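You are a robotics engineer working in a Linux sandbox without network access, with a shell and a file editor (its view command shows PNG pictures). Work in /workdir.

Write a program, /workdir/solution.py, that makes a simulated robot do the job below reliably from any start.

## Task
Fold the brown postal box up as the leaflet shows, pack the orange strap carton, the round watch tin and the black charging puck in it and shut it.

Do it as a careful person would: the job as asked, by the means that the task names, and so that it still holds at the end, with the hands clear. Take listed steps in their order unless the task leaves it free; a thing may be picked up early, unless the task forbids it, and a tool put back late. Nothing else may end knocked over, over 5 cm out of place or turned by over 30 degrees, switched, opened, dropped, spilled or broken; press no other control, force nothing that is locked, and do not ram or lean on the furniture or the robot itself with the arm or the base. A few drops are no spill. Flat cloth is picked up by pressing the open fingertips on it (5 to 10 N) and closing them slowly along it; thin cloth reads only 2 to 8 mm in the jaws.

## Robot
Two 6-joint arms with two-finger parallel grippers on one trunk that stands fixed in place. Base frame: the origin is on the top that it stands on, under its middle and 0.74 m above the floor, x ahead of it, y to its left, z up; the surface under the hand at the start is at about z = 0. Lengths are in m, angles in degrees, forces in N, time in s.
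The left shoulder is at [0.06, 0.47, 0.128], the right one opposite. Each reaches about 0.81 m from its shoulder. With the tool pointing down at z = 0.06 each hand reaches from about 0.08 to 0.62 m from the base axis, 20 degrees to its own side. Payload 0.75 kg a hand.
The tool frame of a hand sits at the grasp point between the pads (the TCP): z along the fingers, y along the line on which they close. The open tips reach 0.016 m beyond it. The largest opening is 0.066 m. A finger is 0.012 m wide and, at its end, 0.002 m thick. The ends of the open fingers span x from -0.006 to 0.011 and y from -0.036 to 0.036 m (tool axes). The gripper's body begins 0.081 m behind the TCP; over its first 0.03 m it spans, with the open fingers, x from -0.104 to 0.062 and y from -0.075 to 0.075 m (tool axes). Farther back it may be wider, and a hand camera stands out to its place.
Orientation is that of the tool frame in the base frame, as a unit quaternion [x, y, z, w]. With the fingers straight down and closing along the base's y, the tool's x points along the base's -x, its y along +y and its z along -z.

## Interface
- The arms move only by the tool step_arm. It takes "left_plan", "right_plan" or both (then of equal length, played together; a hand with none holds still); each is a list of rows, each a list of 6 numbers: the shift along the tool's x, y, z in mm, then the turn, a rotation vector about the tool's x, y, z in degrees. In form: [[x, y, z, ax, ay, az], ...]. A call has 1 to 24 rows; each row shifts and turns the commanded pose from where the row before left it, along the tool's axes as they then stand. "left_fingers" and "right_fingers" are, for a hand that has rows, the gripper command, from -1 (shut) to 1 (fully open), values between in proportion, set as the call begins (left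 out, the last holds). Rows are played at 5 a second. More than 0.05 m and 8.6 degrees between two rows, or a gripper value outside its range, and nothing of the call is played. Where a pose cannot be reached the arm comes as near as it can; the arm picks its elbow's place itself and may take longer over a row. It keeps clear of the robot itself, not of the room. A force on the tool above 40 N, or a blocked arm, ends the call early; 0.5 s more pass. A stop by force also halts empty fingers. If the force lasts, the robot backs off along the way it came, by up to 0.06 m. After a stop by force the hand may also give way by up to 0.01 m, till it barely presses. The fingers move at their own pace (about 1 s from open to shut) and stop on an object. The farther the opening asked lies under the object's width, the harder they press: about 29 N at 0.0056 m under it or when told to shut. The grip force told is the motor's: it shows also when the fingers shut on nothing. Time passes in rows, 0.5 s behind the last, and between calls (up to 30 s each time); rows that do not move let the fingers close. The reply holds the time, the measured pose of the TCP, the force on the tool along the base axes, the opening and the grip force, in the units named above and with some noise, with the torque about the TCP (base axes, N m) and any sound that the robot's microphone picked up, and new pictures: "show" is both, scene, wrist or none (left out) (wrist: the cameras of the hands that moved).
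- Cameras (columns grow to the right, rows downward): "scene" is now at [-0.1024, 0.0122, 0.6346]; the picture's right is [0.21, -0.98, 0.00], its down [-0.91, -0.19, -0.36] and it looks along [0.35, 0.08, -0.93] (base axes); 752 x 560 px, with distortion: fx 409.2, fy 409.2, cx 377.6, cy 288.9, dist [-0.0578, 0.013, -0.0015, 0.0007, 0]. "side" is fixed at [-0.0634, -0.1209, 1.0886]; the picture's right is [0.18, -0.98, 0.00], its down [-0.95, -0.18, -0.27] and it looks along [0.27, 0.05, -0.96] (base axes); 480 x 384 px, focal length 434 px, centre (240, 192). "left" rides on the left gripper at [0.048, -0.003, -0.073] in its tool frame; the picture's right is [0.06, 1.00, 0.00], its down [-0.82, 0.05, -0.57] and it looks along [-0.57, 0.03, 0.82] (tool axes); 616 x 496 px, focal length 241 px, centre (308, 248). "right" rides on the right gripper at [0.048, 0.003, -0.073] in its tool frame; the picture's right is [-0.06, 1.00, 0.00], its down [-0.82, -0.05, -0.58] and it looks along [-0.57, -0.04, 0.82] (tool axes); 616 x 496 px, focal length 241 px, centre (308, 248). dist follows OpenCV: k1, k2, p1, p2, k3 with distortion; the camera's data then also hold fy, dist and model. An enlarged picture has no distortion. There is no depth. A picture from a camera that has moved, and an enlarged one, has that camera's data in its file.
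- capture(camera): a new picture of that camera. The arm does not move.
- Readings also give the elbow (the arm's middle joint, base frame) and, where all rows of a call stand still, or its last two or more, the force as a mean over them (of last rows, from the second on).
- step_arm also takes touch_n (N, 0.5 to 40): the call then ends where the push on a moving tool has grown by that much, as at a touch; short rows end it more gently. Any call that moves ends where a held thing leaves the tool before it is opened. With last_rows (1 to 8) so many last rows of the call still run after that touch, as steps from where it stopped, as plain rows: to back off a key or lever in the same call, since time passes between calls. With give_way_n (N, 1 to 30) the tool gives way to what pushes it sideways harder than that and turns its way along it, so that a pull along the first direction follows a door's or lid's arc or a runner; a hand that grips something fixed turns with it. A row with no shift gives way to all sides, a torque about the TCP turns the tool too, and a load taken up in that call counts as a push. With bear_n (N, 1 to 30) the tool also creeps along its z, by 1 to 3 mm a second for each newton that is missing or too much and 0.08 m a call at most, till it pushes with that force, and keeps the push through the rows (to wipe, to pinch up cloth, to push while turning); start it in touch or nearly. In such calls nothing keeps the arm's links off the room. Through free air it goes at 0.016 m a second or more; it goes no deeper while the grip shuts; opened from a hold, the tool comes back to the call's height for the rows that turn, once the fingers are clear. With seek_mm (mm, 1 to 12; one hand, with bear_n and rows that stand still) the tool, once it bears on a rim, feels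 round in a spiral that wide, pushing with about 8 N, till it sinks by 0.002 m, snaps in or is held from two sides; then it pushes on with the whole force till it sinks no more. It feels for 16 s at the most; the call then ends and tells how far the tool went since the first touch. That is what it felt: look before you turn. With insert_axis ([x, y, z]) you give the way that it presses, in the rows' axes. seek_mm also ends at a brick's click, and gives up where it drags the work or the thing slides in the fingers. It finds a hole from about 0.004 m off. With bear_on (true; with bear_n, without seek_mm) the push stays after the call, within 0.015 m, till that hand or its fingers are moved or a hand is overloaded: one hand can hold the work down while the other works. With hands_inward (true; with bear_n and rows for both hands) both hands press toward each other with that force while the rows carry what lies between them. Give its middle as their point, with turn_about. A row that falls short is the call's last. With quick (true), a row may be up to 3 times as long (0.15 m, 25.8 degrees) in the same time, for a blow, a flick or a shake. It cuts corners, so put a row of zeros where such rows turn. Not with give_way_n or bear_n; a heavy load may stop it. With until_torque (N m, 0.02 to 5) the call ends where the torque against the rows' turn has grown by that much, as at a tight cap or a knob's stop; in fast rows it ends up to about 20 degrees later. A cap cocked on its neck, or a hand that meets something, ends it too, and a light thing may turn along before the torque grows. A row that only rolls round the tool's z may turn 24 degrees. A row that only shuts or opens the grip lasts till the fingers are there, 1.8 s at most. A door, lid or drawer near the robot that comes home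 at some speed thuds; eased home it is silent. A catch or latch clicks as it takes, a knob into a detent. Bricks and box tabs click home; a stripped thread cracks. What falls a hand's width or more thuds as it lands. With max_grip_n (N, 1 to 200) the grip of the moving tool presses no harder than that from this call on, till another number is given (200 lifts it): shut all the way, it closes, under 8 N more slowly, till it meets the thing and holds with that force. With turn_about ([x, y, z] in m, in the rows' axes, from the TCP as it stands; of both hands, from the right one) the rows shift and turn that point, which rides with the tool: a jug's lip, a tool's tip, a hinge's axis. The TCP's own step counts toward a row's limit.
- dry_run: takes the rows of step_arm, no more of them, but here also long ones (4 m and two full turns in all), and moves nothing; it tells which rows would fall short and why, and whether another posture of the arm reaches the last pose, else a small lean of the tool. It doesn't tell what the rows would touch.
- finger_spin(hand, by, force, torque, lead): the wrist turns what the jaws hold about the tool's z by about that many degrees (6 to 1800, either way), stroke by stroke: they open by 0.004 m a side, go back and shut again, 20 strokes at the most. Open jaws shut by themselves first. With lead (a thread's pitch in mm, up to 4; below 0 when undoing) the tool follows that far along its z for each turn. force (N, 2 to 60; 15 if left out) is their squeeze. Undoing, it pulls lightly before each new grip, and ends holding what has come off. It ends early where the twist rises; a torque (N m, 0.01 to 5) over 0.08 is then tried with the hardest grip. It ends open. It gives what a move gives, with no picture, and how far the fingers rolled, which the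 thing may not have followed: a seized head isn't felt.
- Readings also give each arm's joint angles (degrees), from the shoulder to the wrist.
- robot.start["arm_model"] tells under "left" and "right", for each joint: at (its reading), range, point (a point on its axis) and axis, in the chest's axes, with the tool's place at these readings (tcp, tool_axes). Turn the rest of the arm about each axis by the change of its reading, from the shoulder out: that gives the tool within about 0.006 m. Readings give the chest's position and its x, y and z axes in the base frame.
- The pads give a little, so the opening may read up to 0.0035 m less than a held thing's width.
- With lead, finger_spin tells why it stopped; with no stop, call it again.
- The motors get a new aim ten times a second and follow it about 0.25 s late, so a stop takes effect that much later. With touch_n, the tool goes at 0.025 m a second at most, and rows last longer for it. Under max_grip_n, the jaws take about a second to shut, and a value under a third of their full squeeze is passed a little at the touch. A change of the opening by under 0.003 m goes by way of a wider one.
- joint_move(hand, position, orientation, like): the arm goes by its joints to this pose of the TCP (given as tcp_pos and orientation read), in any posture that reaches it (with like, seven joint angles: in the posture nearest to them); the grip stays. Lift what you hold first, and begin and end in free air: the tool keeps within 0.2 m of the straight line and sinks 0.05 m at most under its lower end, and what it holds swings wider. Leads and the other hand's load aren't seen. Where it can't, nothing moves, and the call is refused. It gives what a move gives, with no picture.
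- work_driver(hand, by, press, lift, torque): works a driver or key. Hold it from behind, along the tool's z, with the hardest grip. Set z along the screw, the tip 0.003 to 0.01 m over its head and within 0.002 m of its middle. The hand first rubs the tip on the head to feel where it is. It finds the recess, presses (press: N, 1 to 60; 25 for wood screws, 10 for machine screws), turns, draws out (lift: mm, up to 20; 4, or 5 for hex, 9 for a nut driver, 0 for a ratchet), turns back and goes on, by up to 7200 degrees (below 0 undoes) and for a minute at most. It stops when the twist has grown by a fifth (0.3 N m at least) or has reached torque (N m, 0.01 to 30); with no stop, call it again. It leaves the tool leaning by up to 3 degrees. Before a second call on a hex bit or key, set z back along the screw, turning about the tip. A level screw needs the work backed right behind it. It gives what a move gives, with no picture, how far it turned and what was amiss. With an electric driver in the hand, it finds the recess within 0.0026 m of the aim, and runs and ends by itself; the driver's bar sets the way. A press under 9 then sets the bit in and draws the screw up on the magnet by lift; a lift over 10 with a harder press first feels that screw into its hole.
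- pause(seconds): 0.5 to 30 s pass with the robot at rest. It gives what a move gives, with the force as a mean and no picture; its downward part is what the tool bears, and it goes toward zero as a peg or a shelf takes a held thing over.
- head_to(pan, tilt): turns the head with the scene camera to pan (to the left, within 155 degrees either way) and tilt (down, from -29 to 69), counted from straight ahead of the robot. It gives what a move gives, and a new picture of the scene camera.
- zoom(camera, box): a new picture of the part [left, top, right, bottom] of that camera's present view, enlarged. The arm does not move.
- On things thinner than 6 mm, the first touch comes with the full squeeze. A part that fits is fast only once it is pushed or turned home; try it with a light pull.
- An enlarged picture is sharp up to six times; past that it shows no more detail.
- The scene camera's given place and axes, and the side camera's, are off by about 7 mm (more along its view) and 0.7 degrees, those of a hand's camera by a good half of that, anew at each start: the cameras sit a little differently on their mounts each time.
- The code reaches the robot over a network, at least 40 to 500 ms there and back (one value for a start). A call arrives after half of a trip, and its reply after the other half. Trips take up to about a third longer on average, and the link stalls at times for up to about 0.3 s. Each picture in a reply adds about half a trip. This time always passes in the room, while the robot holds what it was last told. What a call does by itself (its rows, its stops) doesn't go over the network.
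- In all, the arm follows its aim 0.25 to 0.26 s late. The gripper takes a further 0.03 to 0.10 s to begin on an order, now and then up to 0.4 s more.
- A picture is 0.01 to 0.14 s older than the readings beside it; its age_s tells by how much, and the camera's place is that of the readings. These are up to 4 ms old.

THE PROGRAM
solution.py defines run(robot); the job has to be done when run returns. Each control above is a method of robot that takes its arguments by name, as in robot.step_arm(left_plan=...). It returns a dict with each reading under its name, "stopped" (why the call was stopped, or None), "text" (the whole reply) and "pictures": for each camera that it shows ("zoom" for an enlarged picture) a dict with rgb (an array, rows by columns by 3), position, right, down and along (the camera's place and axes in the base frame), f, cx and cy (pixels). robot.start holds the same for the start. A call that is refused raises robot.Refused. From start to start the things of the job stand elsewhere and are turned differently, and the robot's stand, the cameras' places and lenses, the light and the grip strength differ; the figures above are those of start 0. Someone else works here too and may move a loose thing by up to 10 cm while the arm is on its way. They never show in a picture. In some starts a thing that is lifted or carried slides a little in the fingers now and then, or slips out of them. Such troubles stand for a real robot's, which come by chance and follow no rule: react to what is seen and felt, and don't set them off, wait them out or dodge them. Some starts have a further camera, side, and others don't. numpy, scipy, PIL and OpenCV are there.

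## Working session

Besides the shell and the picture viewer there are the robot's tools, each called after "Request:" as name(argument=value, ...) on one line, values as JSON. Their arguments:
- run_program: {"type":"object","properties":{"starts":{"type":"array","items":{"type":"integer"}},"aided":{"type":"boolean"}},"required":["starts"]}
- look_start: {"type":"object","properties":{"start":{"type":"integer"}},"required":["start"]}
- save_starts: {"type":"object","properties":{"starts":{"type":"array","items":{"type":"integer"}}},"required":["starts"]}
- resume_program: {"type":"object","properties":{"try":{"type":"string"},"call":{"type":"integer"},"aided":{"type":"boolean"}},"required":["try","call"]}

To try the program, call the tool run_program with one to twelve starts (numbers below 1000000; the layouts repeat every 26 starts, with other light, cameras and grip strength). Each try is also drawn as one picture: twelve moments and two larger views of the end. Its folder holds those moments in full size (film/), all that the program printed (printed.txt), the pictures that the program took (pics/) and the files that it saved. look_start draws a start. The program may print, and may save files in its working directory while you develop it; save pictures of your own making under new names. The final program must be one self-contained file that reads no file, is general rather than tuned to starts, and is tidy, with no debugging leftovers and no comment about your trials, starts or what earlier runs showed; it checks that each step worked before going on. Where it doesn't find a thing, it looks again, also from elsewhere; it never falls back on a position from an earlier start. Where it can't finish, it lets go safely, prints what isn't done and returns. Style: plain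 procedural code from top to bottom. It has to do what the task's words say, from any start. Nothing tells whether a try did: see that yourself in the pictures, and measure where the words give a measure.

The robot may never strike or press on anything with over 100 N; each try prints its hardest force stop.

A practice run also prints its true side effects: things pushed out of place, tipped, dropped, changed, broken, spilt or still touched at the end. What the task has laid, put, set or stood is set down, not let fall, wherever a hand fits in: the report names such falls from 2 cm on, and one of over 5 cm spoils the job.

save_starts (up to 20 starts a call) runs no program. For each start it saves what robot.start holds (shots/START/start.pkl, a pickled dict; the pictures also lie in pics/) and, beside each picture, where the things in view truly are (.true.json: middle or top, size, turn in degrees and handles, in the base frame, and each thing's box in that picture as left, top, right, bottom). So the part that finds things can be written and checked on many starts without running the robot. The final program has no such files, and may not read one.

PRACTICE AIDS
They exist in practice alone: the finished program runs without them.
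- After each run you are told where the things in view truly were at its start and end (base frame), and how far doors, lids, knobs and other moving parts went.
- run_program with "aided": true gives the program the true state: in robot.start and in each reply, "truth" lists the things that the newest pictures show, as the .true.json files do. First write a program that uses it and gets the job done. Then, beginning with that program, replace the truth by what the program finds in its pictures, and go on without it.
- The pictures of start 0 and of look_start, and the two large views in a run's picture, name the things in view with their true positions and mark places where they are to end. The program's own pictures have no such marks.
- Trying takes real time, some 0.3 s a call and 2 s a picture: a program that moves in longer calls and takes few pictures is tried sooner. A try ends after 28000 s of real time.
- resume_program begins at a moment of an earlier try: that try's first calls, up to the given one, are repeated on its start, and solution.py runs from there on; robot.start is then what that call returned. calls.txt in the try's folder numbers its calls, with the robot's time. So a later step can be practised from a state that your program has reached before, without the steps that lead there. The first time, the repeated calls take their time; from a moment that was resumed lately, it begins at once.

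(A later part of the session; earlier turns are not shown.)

```bash
cd /workdir; cat src/20_calib.py; cat src/30_box.py
```

```text
# ---------------------------------------------------------------- cameras

def camera_pose(picture):
    u, _, v = np.linalg.svd(np.stack([picture['right'], picture['down'], picture['along']], 1))
    return pose(np.array(picture['position']) * 1000, u @ v)


def pixels(picture, points):
    """Pixels of points that are given in the camera's frame."""
    depth = np.maximum(points[..., 2], 1)
    x, y = points[..., 0] / depth, points[..., 1] / depth
    if picture.get('dist') is not None:
        k1, k2, p1, p2, k3 = picture['dist']
        r = np.minimum(x * x + y * y, 3)
        gain = 1 + r * (k1 + r * (k2 + r * k3))
        x, y = x * gain + 2 * p1 * x * y + p2 * (r + 2 * x * x), y * gain + p1 * (r + 2 * y * y) + 2 * p2 * x * y
    return np.stack([picture['cx'] + picture['f'] * x, picture['cy'] + picture['f'] * y], -1)


def sample(image, uv):
    return map_coordinates(image, [uv[..., 1], uv[..., 0]], order=1, mode='nearest')


def in_view(picture, points, margin=5):
    uv, (height, width) = pixels(picture, points), picture['rgb'].shape[:2]
    return (points[..., 2] > 25) & (uv.min(-1) > margin) & (uv[..., 0] < width - margin) & (uv[..., 1] < height - margin)


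def edge_normals(picture, T, points, along, outward):
    """Pixels of points on edges, and there the edges' outward normals in the picture."""
    uv = pixels(picture, apply(T, points))
    tangent = pixels(picture, apply(T, points + along * .5)) - uv
    normal = tangent[:, ::-1] * [1, -1] / (np.linalg.norm(tangent, axis=1)[:, None] + 1e-9)
    return uv, normal * np.sign((normal * (pixels(picture, apply(T, points + outward * .5)) - uv)).sum(1))[:, None]


def strongest(steps, slope, allowed, least):
    """For each row of slopes the place of its best peak, and whether there is one."""
    score = slope * allowed * np.exp(-.5 * (steps / steps[-1] / 1.2) ** 2)
    i, k = np.arange(len(score)), np.clip(score.argmax(1), 1, len(steps) - 2)
    before, peak, after = slope[i, k - 1], slope[i, k], slope[i, k + 1]
    place = steps[k] + .25 * (before - after) / np.minimum(before - 2 * peak + after, -1e-6)
    return place, (score[i, k] > least) & (peak >= before) & (peak >= after)


def top_view(picture, camera, xs, ys, height):
    """The picture laid onto the level plane at that height; rows run along x, columns along y."""
    grid = np.stack([*np.meshgrid(xs, ys, indexing='ij'), np.full((len(xs), len(ys)), height)], -1)
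    uv = pixels(picture, apply(inv(camera), grid)).astype(np.float32)
    return cv2.remap(picture['rgb'], uv[..., 0], uv[..., 1], cv2.INTER_LINEAR).astype(np.float32)


# ---------------------------------------------------------------- the flat blank, and calibration on it

HALF_OUTLINE = [
    [(0, -172.3), (30.2, -172.3), (31.7, -175.3), (64, -175.3), (65.5, -172.3), (80.6, -172.3), (84, -126.5), (84, -119.7)],
    [(89.7, -127.9), (122.6, -127.9), (132.6, -108.2), (132.6, -68.3)], [(134.3, -68.3), (134.3, 68.3)],
    [(132.5, 68.3), (132.5, 104.4), (122.5, 124), (89.7, 124)],
    [(88, 128.3), (93, 131.5), (100, 138), (108, 147.5), (115, 158), (121.6, 170.2), (121.6, 230.1), (82, 244.6),
     (82, 252.6), (77, 252.6), (65.1, 291.6), (0, 291.6)]]
SLOT = [(29.3, -67.1), (29.3, -62.4), (66, -62.4), (66, -67.1), (29.3, -67.1)]
FINGER_EDGES = [(8.7, 16), (-1.6, 16), (-6.7, -14)]  # x, z round the end of a finger's inner face
THICK = 3


def points_along(line, gap):
    """Points on a polyline, away from its corners, and its direction at each."""
    points, along = [], []
    for a, b in zip(np.array(line, float), np.array(line[1:], float)):
        length = np.linalg.norm(b - a)
        count = int(max(1, (length - 3) // gap)) if length >= 7 else 0
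        points += [a + (b - a) / length * (1.5 + (k + .5) / count * (length - 3)) for k in range(count)]
        along += [(b - a) / length] * count
    return np.array(points), np.array(along)


def fit_blank(picture, T, reaches):
    """The flat blank's pose in the camera's frame, from the guess T; and the edge points that agree with it."""
    points, along = map(np.vstack, zip(*[points_along(line, 4) for line in HALF_OUTLINE + [SLOT]]))
    points = np.c_[np.vstack([points, points * [-1, 1]]), np.full(2 * len(points), THICK)]
    along = np.c_[np.vstack([along, along * [1, -1]]), np.zeros(len(points))]
    rgb = picture['rgb'].astype(float)
    warmth, light = gaussian_filter(rgb[..., 0] - rgb[..., 2], .6), rgb.mean(2)
    for reach in reaches:
        uv, normal = edge_normals(picture, T, points, along, np.cross(along, Z))
        seen = in_view(picture, apply(T, points))
        if seen.sum() < 30:
            return T, 0, 0
        steps = np.arange(-reach - 5, reach + 5.1, .5)
        lines = uv[:, None] + normal[:, None] * steps[:, None]
        warm, bright = sample(warmth, lines), sample(light, lines)
        card = max(np.percentile(warm[seen], 80), 1)
        on_card = warm[:, 4:-16] > .6 * card
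        no_finger = bright[:, 20:] > .4 * np.percentile(bright[seen], 70)
        place, found = strongest(steps[10:-10], warm[:, 8:-12] - warm[:, 12:-8], on_card & no_finger, .2 * card)
        found &= seen
        hits = (uv + normal * place[:, None])[found]

        def misfit(x):
            across = ((pixels(picture, apply(twist(x) @ T, points[found])) - hits) * normal[found]).sum(1)
            return np.r_[across, x[:3] * .004 * reach, x[3:] * .01 * reach]
        fit = least_squares(misfit, np.zeros(6), loss='cauchy', f_scale=max(.4, reach / 6))
        T = twist(fit.x) @ T
    return T, int((abs(fit.fun[:-6]) < .7).sum()), int(found.sum())


def find_blank(picture):
    """The flat blank's pose in the base frame as the head camera shows it, or None."""
    cell, camera = 4, camera_pose(picture)
    xs, ys = np.arange(-250, 700, cell), np.arange(-560, 560, cell)
    view = top_view(picture, camera, xs, ys, THICK)
    warmth = np.clip((view[..., 0] - view[..., 2]) / (view.sum(2) + 40), 0, .2)
    half = np.vstack(HALF_OUTLINE)
    outline = np.c_[np.vstack([half, half[::-1] * [-1, 1]]), np.zeros(2 * len(half))]
    best = (-np.inf, None)
    for yaw in range(0, 360, 3):
        shape = np.zeros((161, 161), np.uint8)
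        cv2.fillPoly(shape, [np.round((outline @ Rz(yaw).T)[:, 1::-1] / cell + 80).astype(np.int32)], 1)
        rim = cv2.dilate(shape, np.ones((9, 9))) - shape
        score = cv2.matchTemplate(warmth, (shape / shape.sum() - rim / rim.sum()).astype(np.float32), cv2.TM_CCORR)
        i, j = np.unravel_index(score.argmax(), score.shape)
        best = max(best, (score[i, j], flat_pose(xs[i + 80], ys[j + 80], yaw)), key=lambda b: b[0])
    seen, agree, _ = fit_blank(picture, inv(camera) @ best[1], (10, 6, 3, 3))
    return on_table(camera, seen) if agree >= 150 else None


def on_table(camera, seen):
    """A pose seen by the camera, moved along the line of sight onto the table."""
    middle = camera @ seen
    ray = apply(middle, [0, 0, THICK]) - camera[:3, 3]
    x, y, _ = camera[:3, 3] + ray * (THICK - camera[2, 3]) / ray[2]
    return flat_pose(x, y, yaw_of(middle))


def fit_mount(pictures, mount):
    """Where a hand's camera sits on its tool, from the open fingers' edges in its pictures."""
    line, along = points_along(FINGER_EDGES, 1.5)
    points = np.array([[x, s * OPEN / 2, z] for s in (-1, 1) for x, z in line])
    along = np.array([[x, 0, z] for s in (-1, 1) for x, z in along])
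    inward = np.array([[0, -s, 0] for s in (-1, 1) for _ in line])
    picture, light = pictures[0], gaussian_filter(np.mean([p['rgb'].mean(2) for p in pictures], 0), .6)
    shift = np.zeros(6)
    for reach in (30, 15, 8, 4, 3):
        uv, normal = edge_normals(picture, inv(mount @ twist(shift)), points, along, inward)
        steps = np.arange(-reach - 5, reach + 5.1, .5)
        bright = sample(light, uv[:, None] + normal[:, None] * steps[:, None])
        dark = bright[:, 4:-16] < .5 * np.percentile(bright, 90)
        place, found = strongest(steps[10:-10], bright[:, 12:-8] - bright[:, 8:-12], dark, 12)
        hits = (uv + normal * place[:, None])[found]

        def misfit(x):
            across = ((pixels(picture, apply(inv(mount @ twist(x)), points[found])) - hits) * normal[found]).sum(1)
            return np.r_[across, x[:3] * .02, x[3:] * 1.5]
        shift = least_squares(misfit, shift, loss='soft_l1', f_scale=.4).x
    return mount @ twist(shift)


def fit_arms(views, box):
    """The joints' offsets, the cameras' turn about the fingertips and the blank's pose that explain the views."""
    def mount(hand, x):
        return pose(TIP) @ twist(np.r_[x[6:9], x[9:12]]) @ pose(-TIP) @ W.arm[hand].mount

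    def misfit(x):
        errors, own = [], {hand: x[3 + 12 * i:15 + 12 * i] for i, hand in enumerate(HANDS)}
        for hand, q, seen in views:
            by_joints = forward(hand, q + own[hand][:6])
            by_camera = box @ flat_pose(*x[:3]) @ inv(seen) @ inv(mount(hand, own[hand]))
            errors.append(np.r_[apply(by_joints, TIP) - apply(by_camera, TIP),
                                4 * rotvec(by_joints[:3, :3] @ by_camera[:3, :3].T)])
        prior = [1, 1, 1, .3, .3, .3, 3, 3, 3, 2, 2, 2]
        return np.r_[np.ravel(errors), x[:3] * [.1, .1, 1], x[3:] * np.tile(prior, 2)]
    fit = least_squares(misfit, np.zeros(27), loss='soft_l1', f_scale=1)
    for i, hand in enumerate(HANDS):
        own = fit.x[3 + 12 * i:15 + 12 * i]
        W.arm[hand].offset, W.arm[hand].mount = own[:6], mount(hand, own)
        W.arm[hand].goal.T = forward(hand, W.arm[hand].q + own[:6])
    return box @ flat_pose(*fit.x[:3]), np.sqrt(np.mean(fit.fun[:-27] ** 2))


def look_for_blank():
    """Find the flat blank with the head camera, turning the head if need be; leaves the head looking ahead."""
    for pan in (0, 0, 25, -25):
        W.reply = W.robot.head_to(pan=pan, tilt=68)
        box = find_blank(W.reply['pictures']['scene'])
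        if box is not None:
            if pan:
                W.reply = W.robot.head_to(pan=0, tilt=68)
            return box
    raise Failed('the flat box was not found')


def calibrate():
    """Both hands look at the flat blank from several poses; that fixes the arms' and the cameras' errors."""
    looks = [(190, 120, 150, 60, 10, 0), (150, 110, 100, 100, 25, 45), (200, 100, 80, 75, 40, 0),
             (210, 120, 100, 60, 25, -45), (170, 130, 120, 110, 5, -30), (180, 90, 70, 85, 20, 10)]
    for _ in range(3):
        W.box = look_for_blank()
        middle = apply(W.box, [0, 40, 0])[1]
        views, pictures = [], {hand: [] for hand in HANDS}
        for x, y, z, azimuth, tilt, roll in looks:
            go({hand: [at([x, middle + s * y, z], aim(-s * azimuth, tilt, s * roll), frame=np.eye(4))]
                for hand, s in zip(HANDS, (1, -1))}, speed=30, spin=7, grip={hand: OPEN for hand in HANDS}, wait=1)
            for hand in HANDS:
                picture = W.robot.capture(camera=hand)['pictures'][hand]
                pictures[hand].append(picture)
                W.arm[hand].mount = inv(read_pose(W.reply, hand)) @ camera_pose(picture)
                guess = inv(true_pose(hand) @ W.arm[hand].mount) @ W.box
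                seen, agree, found = fit_blank(picture, guess, (40, 30, 20, 12, 6, 3, 3))
                if agree > max(70, .8 * found):
                    views.append((hand, read_joints(W.reply, hand), seen))
        go({hand: [shifted(hand, [0, 0, 50]), home(hand)] for hand in HANDS}, speed=35, spin=7)
        for hand in HANDS:
            W.arm[hand].mount = fit_mount(pictures[hand], W.arm[hand].mount)
        picture = W.robot.capture(camera='scene')['pictures']['scene']
        seen, agree, _ = fit_blank(picture, inv(camera_pose(picture)) @ W.box, (6, 3, 3))
        moved = np.linalg.norm(on_table(camera_pose(picture), seen) - W.box)
        if min(sum(view[0] == hand for view in views) for hand in HANDS) < 4 or agree < 150 or moved > 5:
            continue
        W.box, error = fit_arms(views, W.box)
        if error < 1.2:
            W.scene, W.head = picture, W.box @ inv(seen)
            return
    raise Failed('the arms could not be calibrated on the flat box')


# ---------------------------------------------------------------- the box's model

def mirrored(half):
    return half + [(-x, y) for x, y in half[::-1]]


def make_panels():
    """Each panel's parent, a point on its hinge, the way it extends from there, and its outline when flat."""
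    panels = {
        'floor': (None, None, None, mirrored([(86.5, -71.5), (86.5, 71.5)])),
        'front': ('floor', (0, -71.5), -Y, mirrored([(87.8, -119.7), (87.8, -71.5)])),
        'top': ('front', (0, -119.7), -Y, mirrored([(84, -126.5), (84, -119.7)])),
        'inner': ('top', (0, -126.5), -Y, mirrored([(80.6, -172.3), (84, -126.5)])),
        'back': ('floor', (0, 71.5), Y, mirrored([(86.4, 71.5), (86.4, 119.5)])),
        'lid': ('back', (0, 119.5), Y, mirrored([(82, 119.5), (82, 252.6)])),
        'flap': ('lid', (0, 252.6), Y, mirrored([(77, 252.6), (65.1, 291.6)]))}
    for s in (-1, 1):
        for name, parent, hinge, way, outline in [
                ('side', 'floor', (86.5, 0), s * X, [(86.5, -68.3), (134.3, -68.3), (134.3, 68.3), (86.5, 68.3)]),
                ('front ear', ('side', s), (86.5, -68.3), -Y, [(89.7, -68.3)] + HALF_OUTLINE[1]),
                ('back ear', ('side', s), (86.5, 68.3), Y, HALF_OUTLINE[3] + [(89.7, 68.3)]),
                ('wing', 'lid', (81.7, 200), s * X, [(81.7, 126)] + HALF_OUTLINE[4][:8])]:
            panels[name, s] = (parent, (s * hinge[0], hinge[1]), way, [(s * x, y) for x, y in outline])
    return panels


PANELS = make_panels()
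# a frame on each hinge of the flat box: the panel lies along -x and folds up about y
HINGES = {name: pose([*point, THICK / 2], np.stack([-way, np.cross(way, Z), Z], 1))
          for name, (parent, point, way, _) in PANELS.items() if parent}
TABS = [[(s * x, y) for x, y in HALF_OUTLINE[0][1:5]] for s in (-1, 1)]
SLABS = [(name, np.array([[x, y, z] for z in (0, THICK) for x, y in outline]))
         for name, outline in [(name, panel[3]) for name, panel in PANELS.items()] + [('inner', tab) for tab in TABS]]


@lru_cache(maxsize=999)
def hinge_turn(name, angle):
    return HINGES[name] @ pose([0, 0, 0], Ry(angle)) @ inv(HINGES[name])


def folded(name, angles):
    """What takes a panel's points from their flat places to their folded ones, in the box frame."""
    return np.eye(4) if name == 'floor' else folded(PANELS[name][0], angles) @ hinge_turn(name, angles[name])


def hinge_frame(name):
    """The hinge's frame as it now stands in the base frame, fixed to the panel's parent."""
    return W.box @ folded(PANELS[name][0], W.angle) @ HINGES[name]


def width_of(name):
    """From a panel's hinge to its free edge; the wall top counts as one with the inner wall."""
    outline = np.array([[x, y, 0] for x, y in PANELS['inner' if name == 'top' else name][3]])
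    return -apply(inv(HINGES[name]), outline)[:, 0].min()


# ---------------------------------------------------------------- following the box with the head camera

def zoom_on(points, margin):
    """An enlarged picture of these points from the head camera, with the camera's calibrated pose."""
    uv, (height, width) = pixels(W.scene, apply(inv(W.head), points)), W.scene['rgb'].shape[:2]
    box = np.clip(np.r_[uv.min(0) - margin, uv.max(0) + margin], 0, [width, height] * 2)
    picture = W.robot.zoom(camera='scene', box=[int(v) for v in box])['pictures']['zoom']
    return picture, W.head @ inv(camera_pose(W.scene)) @ camera_pose(picture)


def card_maps(picture):
    """How much warmer than the table each pixel is; and a vote from -1 for the table to 1 for card, lit or not."""
    rgb = cv2.GaussianBlur(picture['rgb'].astype(np.float32), (0, 0), .8)
    ratio = np.log((rgb[..., 0] + 6) / (rgb[..., 2] + 6))
    table = np.percentile(ratio[rgb.mean(2) > .6 * np.median(rgb)], 15)
    card = np.median(ratio[ratio > min(table + .3, ratio.max() - .01)])
    return rgb[..., 0] - np.exp(table) * rgb[..., 2], np.clip((ratio - table) / (card - table) * 3 - 1.5, -1, 1)


def silhouette(picture, T, angles):
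    """The pixels that the box covers, when T is its pose in the camera's frame."""
    mask = np.zeros(picture['rgb'].shape[:2], np.uint8)
    for name, corners in SLABS:
        uv = pixels(picture, apply(T @ folded(name, angles), corners))
        cv2.fillConvexPoly(mask, cv2.convexHull(np.round(uv * 16).astype(np.int32)), 1, shift=4)
    return mask


def slab_edges():
    """For each slab, points on the rims of both its faces, and the rim's direction at each."""
    edges = []
    for name, corners in SLABS:
        rims = [points_along(np.vstack([face, face[:1]]), 3) for face in np.split(corners, 2)]
        points, along = (np.vstack([rim[i].reshape(-1, 3) for rim in rims]) for i in (0, 1))
        edges.append((name, np.stack([points, points + along])))
    return edges


EDGES = slab_edges()


def rim_pixels(picture, T, angles):
    return pixels(picture, np.hstack([apply(T @ folded(name, angles), points) for name, points in EDGES]))


def fit_outline(picture, camera, maps, box, angles, free, reaches):
    """The box's pose and free angles that lay its silhouette on the card's edges; and the share that agrees."""
    warmth, vote = maps
    for reach in reaches:
        T = inv(camera) @ box
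        mask, (uv, ahead) = silhouette(picture, T, angles), rim_pixels(picture, T, angles)
        normal = (ahead - uv)[:, ::-1] * [1, -1] / (np.linalg.norm(ahead - uv, axis=1)[:, None] + 1e-9)
        inside = [sample(mask.astype(float), uv + normal * step) for step in (-1.6, 1.6)]
        normal *= np.sign(inside[0] - inside[1])[:, None]
        rim = (abs(inside[0] - inside[1]) > .8) & (uv.min(1) > reach + 5) & (mask.shape[::-1] - uv > reach + 5).all(1)
        if rim.sum() < 60:
            return box, angles, 0
        steps = np.arange(-reach - 5, reach + 5.1, .5)
        lines = uv[rim, None] + normal[rim, None] * steps[:, None]
        warm, card = sample(warmth, lines), sample(vote, lines)
        step_down = (card[:, 4:-16] > 0) & (card[:, 17:-3] < 0)
        slope = (warm[:, 8:-12] - warm[:, 12:-8]) / np.maximum(warm[:, 4:-16], 8)
        place, found = strongest(steps[10:-10], slope, step_down, .15)
        used = np.flatnonzero(rim)[found]
        hits = uv[used] + normal[used] * place[found, None]

        def state(x):
            return box @ flat_pose(*x[:3]), angles | {name: angles[name] + change for name, change in zip(free, x[3:])}

        def misfit(x):
            moved, bent = state(x)
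            across = ((rim_pixels(picture, inv(camera) @ moved, bent)[0, used] - hits) * normal[used]).sum(1)
            return np.r_[across, .1 * x]
        fit = least_squares(misfit, np.zeros(3 + len(free)), loss='cauchy', f_scale=max(.5, reach / 5))
        box, angles = state(fit.x)
    return box, angles, (abs(fit.fun[:len(used)]) < 1.5).sum() / rim.sum()


def track(picture, camera, box, angles, ranges):
    """Search for the box's pose and for the angles within their ranges, first by overlap and then by edges."""
    maps = card_maps(picture)

    def overlap(box, angles):
        return maps[1][silhouette(picture, inv(camera) @ box, angles) > 0].sum()

    def slide(box, steps):
        for step in steps:
            for _ in range(10):
                moves = [box @ flat_pose(*move) for move in step * np.vstack([np.zeros(3), np.eye(3), -np.eye(3)]) * [1, 1, .4]]
                best = np.argmax([overlap(moved, angles) for moved in moves])
                box = moves[best]
                if best == 0:
                    break
        return box
    box, _, _ = fit_outline(picture, camera, maps, slide(box, (16, 8, 4, 2)), angles, [], (8, 4))
    if ranges:
        grid = product(*[np.linspace(*limits, 30 // len(ranges)) for limits in ranges.values()])
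        angles = max((angles | dict(zip(ranges, values)) for values in grid), key=lambda bent: overlap(box, bent))
    return fit_outline(picture, camera, maps, slide(box, (4, 2)), angles, list(ranges), (8, 5, 3))


def look(ranges=None):
    """Bring the box's pose up to date, and the angles that are named with the range in which they may lie."""
    for margin in (35, 60, 150, 60, 35):
        corners = np.vstack([apply(W.box @ folded(name, W.angle), corners) for name, corners in SLABS])
        box, angles, share = track(*zoom_on(corners, margin), W.box, W.angle, ranges or {})
        moved = np.linalg.norm(box[:3, 3] - W.box[:3, 3])
        if share > .5:
            W.box, W.angle = box, angles
            if moved < 25:
                return
    raise Failed('the box does not look as it should')
```

```bash
cd /workdir; cat src/40_fold.py; cat src/60_shut.py
```

```text
# ---------------------------------------------------------------- folding

HOLD = 23  # N with which one hand keeps the box in place


def away(hand):
    """The azimuth in the box frame along which this hand reaches in: the front hand toward the lid."""
    return 90 if hand == W.front else -90


def rest(*hands, rise=60):
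    """Take the hands straight up, and then out of the head camera's way."""
    go({hand: [shifted(hand, [0, 0, rise]), home(hand)] for hand in hands}, speed=30, spin=8)
    for hand in hands:
        resync(hand)


def slide_box(x, y, swing, front_spot):
    """Press the fingertips of both hands on the card, and slide it to that place in front of the robot."""
    target = flat_pose(x, y * W.side, 90 + W.side * (90 + swing))
    for _ in range(3):
        spots = {W.front: np.array([0, front_spot, THICK]), W.back: np.array([0, 150, THICK])}
        if max(np.linalg.norm(apply(target, p) - apply(W.box, p)) for p in spots.values()) < 9:
            return

        def finger(hand, frame, height=0, force=(0, 0, 0)):
            return at(spots[hand] + Z * height, aim(away(hand), 18), CORNER, force, frame)
        go({hand: [finger(hand, W.box, 110), finger(hand, W.box, 12)] for hand in HANDS}, speed=30,
           grip={hand: 50 for hand in HANDS})
        go({hand: [finger(hand, W.box), finger(hand, W.box, 0, -18 * Z)] for hand in HANDS}, speed=5)
        spots = {hand: spots[hand] + miss(hand) * [1, 1, 0] for hand in HANDS}
        pull = {hand: 6 * unit(spots[hand] - apply(inv(target) @ W.box, spots[hand])) for hand in HANDS}
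        W.box = target
        for _ in range(3):
            go({hand: [finger(hand, target, 0, pull[hand] - 18 * Z)] for hand in HANDS}, speed=7, spin=2)
            lag = {hand: miss(hand) * [-1, -1, 0] for hand in HANDS}
            if max(map(np.linalg.norm, lag.values())) < 3:
                break
            pull = {hand: np.clip(pull[hand] + .35 * lag[hand], -11, 11) for hand in HANDS}
        go({hand: [finger(hand, target, 0, -18 * Z), finger(hand, target, 6)] for hand in HANDS}, speed=7)
        rest(*HANDS)
        look()


def bend(name):
    """How far a panel stands up from the table, while its parent lies there."""
    return W.angle[name] + (W.angle['inner'] if name == 'top' else 0)


def jaws(hand, name, along=0):
    """Waypoint makers for jaws that close across a low hinge, leaning over its parent panel by the given angle."""
    frame = W.box @ HINGES[name]
    sign = np.sign(frame[:3, 1] @ (frame[:3, 3] - W.shoulder[hand] + [60, 0, 0]))

    def by_tip(x, z, lean, width, force=(0, 0, 0)):
        """By the tip on the parent's side; with a negative width, by the other."""
        return at([x, along, z], Ry(lean) @ aim(90 * sign, 0), TIP - Y * sign * width / 2, force, frame)

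    def by_middle(radius, lean, aside=0, force=(0, 0, 0)):
        return at(Ry(lean) @ [aside, along, radius], Ry(lean) @ aim(90 * sign, 25), TIP, force, frame)
    return by_tip, by_middle


def pry_up(hand, name, along, dip, most=50, inside=6.5):
    """One fingertip presses on the card beside the hinge; the other grips the low panel's edge and lifts it."""
    tip, _ = jaws(hand, name, along)
    span, top = width_of(name) * cos_sin(bend(name))[0] + inside, THICK / 2
    wide, press = min(span + 10, OPEN), -28 * Z
    go({hand: [tip(inside, 100, -2, wide), tip(inside, 10, -2, wide)]}, speed=30, grip={hand: wide})
    settle(hand, within=1.5)
    go({hand: [tip(inside, top, -2, wide), tip(inside, top, -2, wide, press)]}, speed=3)
    go({hand: [tip(inside, top, -2, span, press)]}, speed=1.5, grip={hand: span - 24}, wait=2, max_grip_n=7)
    if bend(name) < 3:
        go({hand: [tip(inside, top, -dip, span, press + 5 * X)]}, spin=1)
    for lean, squeeze, push, wait in (15, 13, 5, 0), (26, 9, 6, 5), (36, 6, 7, 0), (most, 4, 7, 18):
        go({hand: [tip(inside, top, lean, opening(hand), press + push * X)]}, spin=2, max_grip_n=squeeze, wait=wait)
        st(hand, name, 'lean')
        if opening(hand) < span - 16:
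            break
    wide = min(opening(hand) + 7, OPEN)
    go({hand: [tip(inside, top, lean, opening(hand), press / 2 + 4 * X)]})
    go({hand: [tip(inside + 1, top + 5, lean, wide)]}, speed=3, grip={hand: wide})
    go({hand: [tip(inside + 3, 35, lean, OPEN)]}, speed=10, grip={hand: OPEN}, max_grip_n=200)
    rest(hand)


def crease(hand, name, angle, along=0):
    """Take a raised panel flat between the jaws, bend it far over, and hold it there while the crease sets."""
    _, middle = jaws(hand, name, along)
    width, now = width_of(name), bend(name)
    lean = max(now - 90, -20)
    c, s = cos_sin(90 + lean - now)
    outer, inner = -width * s - 8, -15 * s / c + 10
    aside, press = (outer + inner) / 2, -6 * Z
    go({hand: [middle(90, lean, aside), middle(45, lean, aside)]}, speed=30, grip={hand: inner - outer})
    settle(hand, within=2)
    go({hand: [middle(15, lean, aside)]}, speed=8)
    st(hand, name, 'astride')
    go({hand: [middle(17, lean, 0, press)]}, speed=4, grip={hand: 0}, wait=3)
    st(hand, name, 'shut')
    go({hand: [middle(19, a, 0, press) for a in np.linspace(lean, angle - 90, 8)]}, speed=7, spin=5, wait=25)
    st(hand, name, 'over')
    back = min(-5, .645 * (angle - 10) - 90)
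    go({hand: [middle(19, a, 0, -3 * Z) for a in np.linspace(angle - 90, back, 6)]}, speed=7, spin=5)
    go({hand: [middle(21, back)]}, grip={hand: 24}, wait=2)
    rest(hand)


def hold(hand, spot, tilt, width=44, press=HOLD):
    """Press the open fingertips on the card, so that the box stays where it is."""
    def finger(height, force=(0, 0, 0)):
        return at(spot + height * Z, aim(away(hand), tilt), CORNER, force)
    go({hand: [finger(110), finger(12)]}, speed=30, grip={hand: width})
    if spot[2] > THICK:
        settle(hand)
    go({hand: [finger(0), finger(0, -press * Z)]}, speed=5)


def work_against(hand, holder, goal, extra, **options):
    """Go to the waypoint with an extra push, which the holding hand bears; returns the push that would have got there."""
    goal.force = goal.force + extra
    held = shifted(holder, [0, 0, 0])
    held.force = -.6 * goal.force * [1, 1, 0] - HOLD * Z
    go({hand: [goal], holder: [held]}, **options)
    T, points, axes = chain(hand, W.arm[hand].q)
    levers = np.cross(axes, apply(T, goal.point) - points)
    extra = extra - .6 * np.linalg.solve(levers.T / STIFFNESS @ levers / 1000, W.box[:3, :3] @ miss(hand))
    return np.clip(extra, -8, 8)


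def twist_ear(hand, name, angle):
    """Take an ear by its top edge, turn it about its hinge with the wrist, and hold it there while the crease sets."""
    frame = hinge_frame(name)
    up = np.sign(frame[2, 1])
    R = Rx(90 * up) @ Rz(180) @ Ry(-15)

    def astride(a, height=24):
        return at(Ry(a) @ [-31 - .27 * (height - 24), up * height, 0], Ry(a) @ R, frame=frame)
    now = W.angle[name]
    go({hand: [astride(now, 130), astride(now, 62)]}, speed=30, spin=8, grip={hand: 34})
    settle(hand, within=2)
    go({hand: [astride(now)]}, speed=12)
    set_grip(hand, 0)
    go({hand: [astride(a) for a in np.linspace(now, angle, 10)]}, spin=8, wait=22)
    trace(hand, 'ear')
    go({hand: [astride(a) for a in np.linspace(angle, 88, 5)]}, spin=8)
    set_grip(hand, 24)
    go({hand: [astride(88, 100)]})


def squeeze(hand, goal, width, **options):
    """Move while the jaws close on card that gives way, which the robot may take for a lost grip."""
    for _ in range(3):
        try:
            return go({hand: [goal]}, grip={hand: width}, **options)
        except Stopped as stop:
            print(stop)
            if 'held thing' not in str(stop):
                raise


def on_front(wall, top=0, inner=0, radius=0):
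    """A point on the inner wall's outer face, by the three creases' angles, in the frame of the front wall's hinge."""
    return (Ry(wall) @ (Ry(top) @ (Ry(inner) @ [-radius, 0, -2] - 6.8 * X) - 48.2 * X))[::2]


def lift_off(hand):
    """Ease a hand's push first, so that it leaves the card where it is."""
    go({hand: [shifted(hand, [0, 0, 0]), shifted(hand, [0, 0, 6])]}, speed=3)
    rest(hand)


def raise_front():
    """The shut fingertips wedge under the raised inner wall and stand the front wall up against the ears."""
    hand, holder = W.front, W.back
    tip, _ = jaws(hand, 'front')
    bent = bend('top')
    x, z = on_front(0, 0, bent, width_of('inner'))
    go({hand: [tip(x - 14, 100, -45, 0), tip(x - 14, z, -45, 0)]}, speed=30, grip={hand: 0})
    settle(hand, within=1.5)
    hold(holder, (0, 45, THICK), 35)
    go({hand: [tip(x - 2, 12, -45, 0)]}, speed=4)
    extra = np.zeros(3)
    for x in -74, -66, -59:
        extra = work_against(hand, holder, tip(x, 12, -45, 0, 5 * X), extra, speed=4)
    for wall, wait in (20, 0), (35, 0), (50, 0), (65, 0), (77, 0), (86, 12):
        goal = tip(*on_front(wall, 0, bent, 3), -45, 0, Ry(wall + 15) @ Z * 6)
        extra = work_against(hand, holder, goal, extra * .7, speed=6, wait=wait)
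    go({hand: [tip(*on_front(wall, 0, bent, 3), -45, 0) for wall in (75, 60, 45)] + [tip(-75, 60, -45, 0)]}, speed=8)
    lift_off(holder)
    rest(hand)
    W.angle['front'] = 43


def curl_top():
    """The jaws clamp the inner wall and its crease straight, and turn it far over about the front wall's top."""
    hand = W.front
    tip, _ = jaws(hand, 'front')

    def clamp(wall, lean, aside=0, back=-4, press=0):
        x, _, z = Ry(lean) @ [aside, 0, back] - Ry(wall) @ X * 48.2
        return tip(x, z, lean, 0, -press * Z)
    wall = W.angle['front']
    lean = max(wall - 90, -44)
    go({hand: [tip(-100, 140, lean + 10, 0), clamp(wall, lean + 10, 14, 70)]}, speed=25, grip={hand: 46})
    settle(hand, within=1.5)
    go({hand: [clamp(wall, lean + 10, 14)]}, speed=12)
    trace(hand, 'astride', True)
    go({hand: [clamp(wall, lean)]}, speed=4, grip={hand: 0}, wait=3)
    trace(hand, 'clamped', True)
    for wall, lean, back, press in (42, -26, -3, 7), (33, -8, -1, 9), (22, 10, 1, 9), (10, 25, 3, 10), (1, 37, 4, 14):
        go({hand: [clamp(wall, lean, 0, back, press)]}, spin=4, wait=20 * (wall == 1))
        trace(hand, 'lean%d' % lean, lean == 37)
    go({hand: [clamp(4, 0, 0, 3, 3)]}, spin=5)
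    set_grip(hand, 30)
    go({hand: [clamp(4, -5, 0, 70)]}, speed=12)
    rest(hand)
    W.angle.update(front=12, top=59, inner=22)


def roll_in():
    """One finger stands the front wall up, the other turns the inner wall over the ears; both squeeze it till its tabs click."""
    hand, holder = W.front, W.back
    tip, _ = jaws(hand, 'front')
    go({hand: [tip(-80, 100, -45, -OPEN), tip(-72, 14, -45, -OPEN)]}, speed=30, grip={hand: OPEN})
    settle(hand, within=1.5)
    hold(holder, (0, 50, THICK), 38)
    go({hand: [tip(-58, 3, -45, -OPEN), tip(-46, 3, -45, -OPEN)]}, speed=4)
    extra = np.zeros(3)
    for wall in 8, 22, 38, 54, 68, 80, 88:
        x, _, z = Ry(wall) @ [-37, 0, -1.5]
        extra = work_against(hand, holder, tip(x, z, -45, -OPEN, Ry(max(wall, 45)) @ Z * 6), extra * .7, speed=4)
        trace(hand, 'F%d %s' % (wall, extra), wall == 88)
    for lean, width in (-32, 54), (-20, 46), (-9, 42):
        extra = work_against(hand, holder, tip(-2.5, 36, lean, -width, 4 * X - 4 * Z), extra * .7, spin=4, grip={hand: width})
        trace(hand, 'lean%d %s' % (lean, extra), lean == -9)
    lift_off(holder)
    for x, z, width in (36, 27, 39), (30, 20, 30), (22, 14, 21), (15, 11, 13):
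        squeeze(hand, tip(x, z, 0, width + 1, -10 * Z), width, speed=4, wait=3)
        trace(hand, 'w%d' % (width), width < 22)
    squeeze(hand, tip(8.3, 8, 0, 10, -6 * Z), 0, wait=20)
    trace(hand, 'squeeze', True)
    go({hand: [tip(8.3, 10, 0, 10)]}, grip={hand: 56}, wait=4)
    trace(hand, 'open', True)
    rest(hand)


def pinch(name, angles, radius, along, slant, roll=0, pull=0):
    """A waypoint with a panel flat between the jaws, which come in along its hinge, slanted toward its free edge."""
    frame = W.box @ folded(name, W.angle | angles) @ HINGES[name]
    lid = W.box @ folded('lid', W.angle | angles)
    up = np.sign(along)
    return at([-radius, along, 0], Rx(90 * up) @ Rz(180) @ Ry(-slant) @ Rz(roll), TIP, frame[:3, :3].T @ lid[:3, 1] * pull, frame)


def by_flap(back, flap, radius=17, pull=2):
    return pinch('flap', {'back': back, 'lid': 0, 'flap': flap}, radius, W.side * .01, 65, 180, pull)


def raise_back():
    """Take the lid by its raised end and carry it up, till the back wall stands against the ears."""
    hand = W.back
    _, middle = jaws(hand, 'flap')
    c, s = cos_sin(70 - bend('flap'))
    outer, inner = -width_of('flap') * s - 8, -15 * s / c + 10
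    aside = (outer + inner) / 2
    go({hand: [middle(90, -20, aside), middle(45, -20, aside)]}, speed=30, grip={hand: inner - outer})
    settle(hand, within=2)
    hold(W.front, (-30 * W.side, 4, THICK), 23)
    go({hand: [middle(15, -20, aside)]}, speed=8)
    go({hand: [middle(17, -20, 0, -6 * Z)]}, speed=4, grip={hand: 0}, wait=3)
    trace(hand, 'gripped', True)
    go({hand: [by_flap(back, max(0, 70 - .85 * back)) for back in range(0, 93, 7)]}, speed=12, wait=20)
    trace(hand, 'up', True)
    go({hand: [by_flap(back, -3) for back in (84, 76, 68, 60)]}, speed=12)
    set_grip(hand, 40)
    go({hand: [by_flap(60, -3, 80, 0)]})
    W.angle.update(back=52, flap=0)


def twist_wing(side, angle):
    """Take a wing of the raised lid by its corner, and turn it far over about its hinge."""
    hand, name = W.back, ('wing', side)

    def astride(a, slant, off=0):
        c, s = cos_sin(slant)
        return pinch(name, {name: a}, 32 + (off - 10) * s, -side * (22 + (off - 10) * c), slant, 180)
    now = W.angle[name]
    go({hand: [astride(now, 8, 90), astride(now, 8, 45)]}, speed=25, spin=8, grip={hand: 44})
    settle(hand, within=2)
    go({hand: [astride(now, 8)]}, speed=12)
    set_grip(hand, 0)
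    go({hand: [astride(a, 8) for a in np.linspace(now, 80, 6)]}, wait=5)
    go({hand: [astride(65, 8), astride(50, 8)]})
    set_grip(hand, 9)
    go({hand: [astride(50, 26)]})
    set_grip(hand, 0)
    go({hand: [astride(a, 26) for a in np.linspace(50, angle, 8)]}, wait=32)
    trace(hand, 'wing over', True)
    go({hand: [astride(a, 26) for a in np.linspace(angle, 92, 5)]}, spin=8)
    set_grip(hand, 24)
    go({hand: [astride(92, 26, 90)]})
    W.angle[name] = 89


def twist_flap(angle):
    """Take the flap and turn it in; the lid dips meanwhile, as the wrist cannot lean far enough."""
    hand, back, rests = W.back, W.angle['back'] + W.angle['lid'] * .73, .645 * (angle - 10)
    go({hand: [by_flap(back, 15, 110, 0), by_flap(back, 15, 60, 0)]}, speed=25, spin=8, grip={hand: 50})
    settle(hand, within=2)
    go({hand: [by_flap(back, 15, 17, 0)]}, speed=12)
    set_grip(hand, 0)
    low = 135 - angle
    go({hand: [by_flap(*v) for v in np.linspace((back, 15), (low, angle), 12)]}, speed=10, wait=22)
    trace(hand, 'flap over', True)
    go({hand: [by_flap(*v) for v in np.linspace((low, angle), (135 - rests, rests), 6)]}, speed=10, wait=12)
    trace(hand, 'flap up', True)
    go({hand: [by_flap(*v) for v in np.linspace((135 - rests, rests), (42, rests), 4)]}, speed=10)
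    set_grip(hand, 30)
    go({hand: [by_flap(42, rests, 80, 0)]})
    W.angle.update(back=38, flap=rests)


# ---------------------------------------------------------------- shutting

def on_lid(back, lid, push, radius=88, tilt=45):
    """A waypoint with the fingertips on the lid's outer face, or, while the lid is low, the fingers under its end."""
    frame, R = folded('lid', {'back': back, 'lid': lid}), Ry(-15 * W.side) @ aim(away(W.back), tilt)
    if back + lid < 100 - tilt:
        under = 133 - radius
        return at(apply(frame, (0, 253.5, 0)), R, (-1.6 - .17 * under, 0, 16 - under), frame[:3, 2] * push)
    corner = CORNER if back + lid > 180 - tilt else (-1.6, 0, 16)
    return at(apply(frame, (0, 119.5 + radius, 0)), R, corner, frame[:3, 2] * push)


def on_ridge(tilt, height=0, force=(0, 0, 0), y=-67.5):
    return at((0, y, 51 + height), Ry(-15 * W.side) @ aim(away(W.front), tilt, 180), (-1.6, 0, 16), force)


def shut_lid():
    """One hand swings the lid over; the other holds the front wall, and its fingers guide the flap in like a shoehorn."""
    hand, holder = W.back, W.front
    back, lid = W.angle['back'], W.angle['lid']
    start = on_lid(back - 7, lid, 0)
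    above = SimpleNamespace(T=pose(W.box[:3, 1] * 30 + 90 * Z) @ start.T, point=start.point, force=start.force)
    beside = SimpleNamespace(T=pose(W.box[:3, 1] * 12) @ start.T, point=start.point, force=start.force)
    go({hand: [above, beside], holder: [on_ridge(45, 90), on_ridge(45, 10)]}, speed=25, spin=8, grip={hand: 0, holder: 0})
    settle(holder)
    go({holder: [on_ridge(45), on_ridge(45, 0, -23 * Z), on_ridge(45, 0, 5 * Y - 23 * Z)]}, speed=4)
    go({hand: [start] + [on_lid(b, lid, 2.5) for b in np.linspace(back, 89, 9)]}, speed=12)
    go({hand: [on_lid(89, a, 4) for a in np.linspace(lid, 35, 5)]}, speed=10)
    for a, radius in (44, 75), (52, 62), (60, 55):
        go({hand: [on_lid(89, a, 6, radius)]}, speed=4)
        trace(hand, 'lid%d' % a)
    for tilt, a, push in (45, 62, 9), (35, 61, 13), (25, 60, 13), (12, 62, 13), (12, 68, 15), (12, 74, 15), (12, 79, 15):
        go({holder: [on_ridge(tilt, 0, 6 * Y - 20 * Z)], hand: [on_lid(89, a, push, 55)]}, speed=3, spin=3)
        trace(holder, 'tilt%d lid%d %s %s' % (tilt, a, W.reply[hand + '_wrist_force'], W.reply[holder + '_wrist_force']), a == 79)
        if a > 70:
            peek('lid%d' % a)
    go({holder: [on_ridge(12, 0, -6 * Z), on_ridge(15, 2, y=-72), on_ridge(25, 15, y=-90)]}, speed=4)
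    rest(holder)
    peek('free')
    go({hand: [on_lid(89, a, 18, 55) for a in (84, 90)]}, speed=3, wait=20)
    peek('down')
    lift_off(hand)
```

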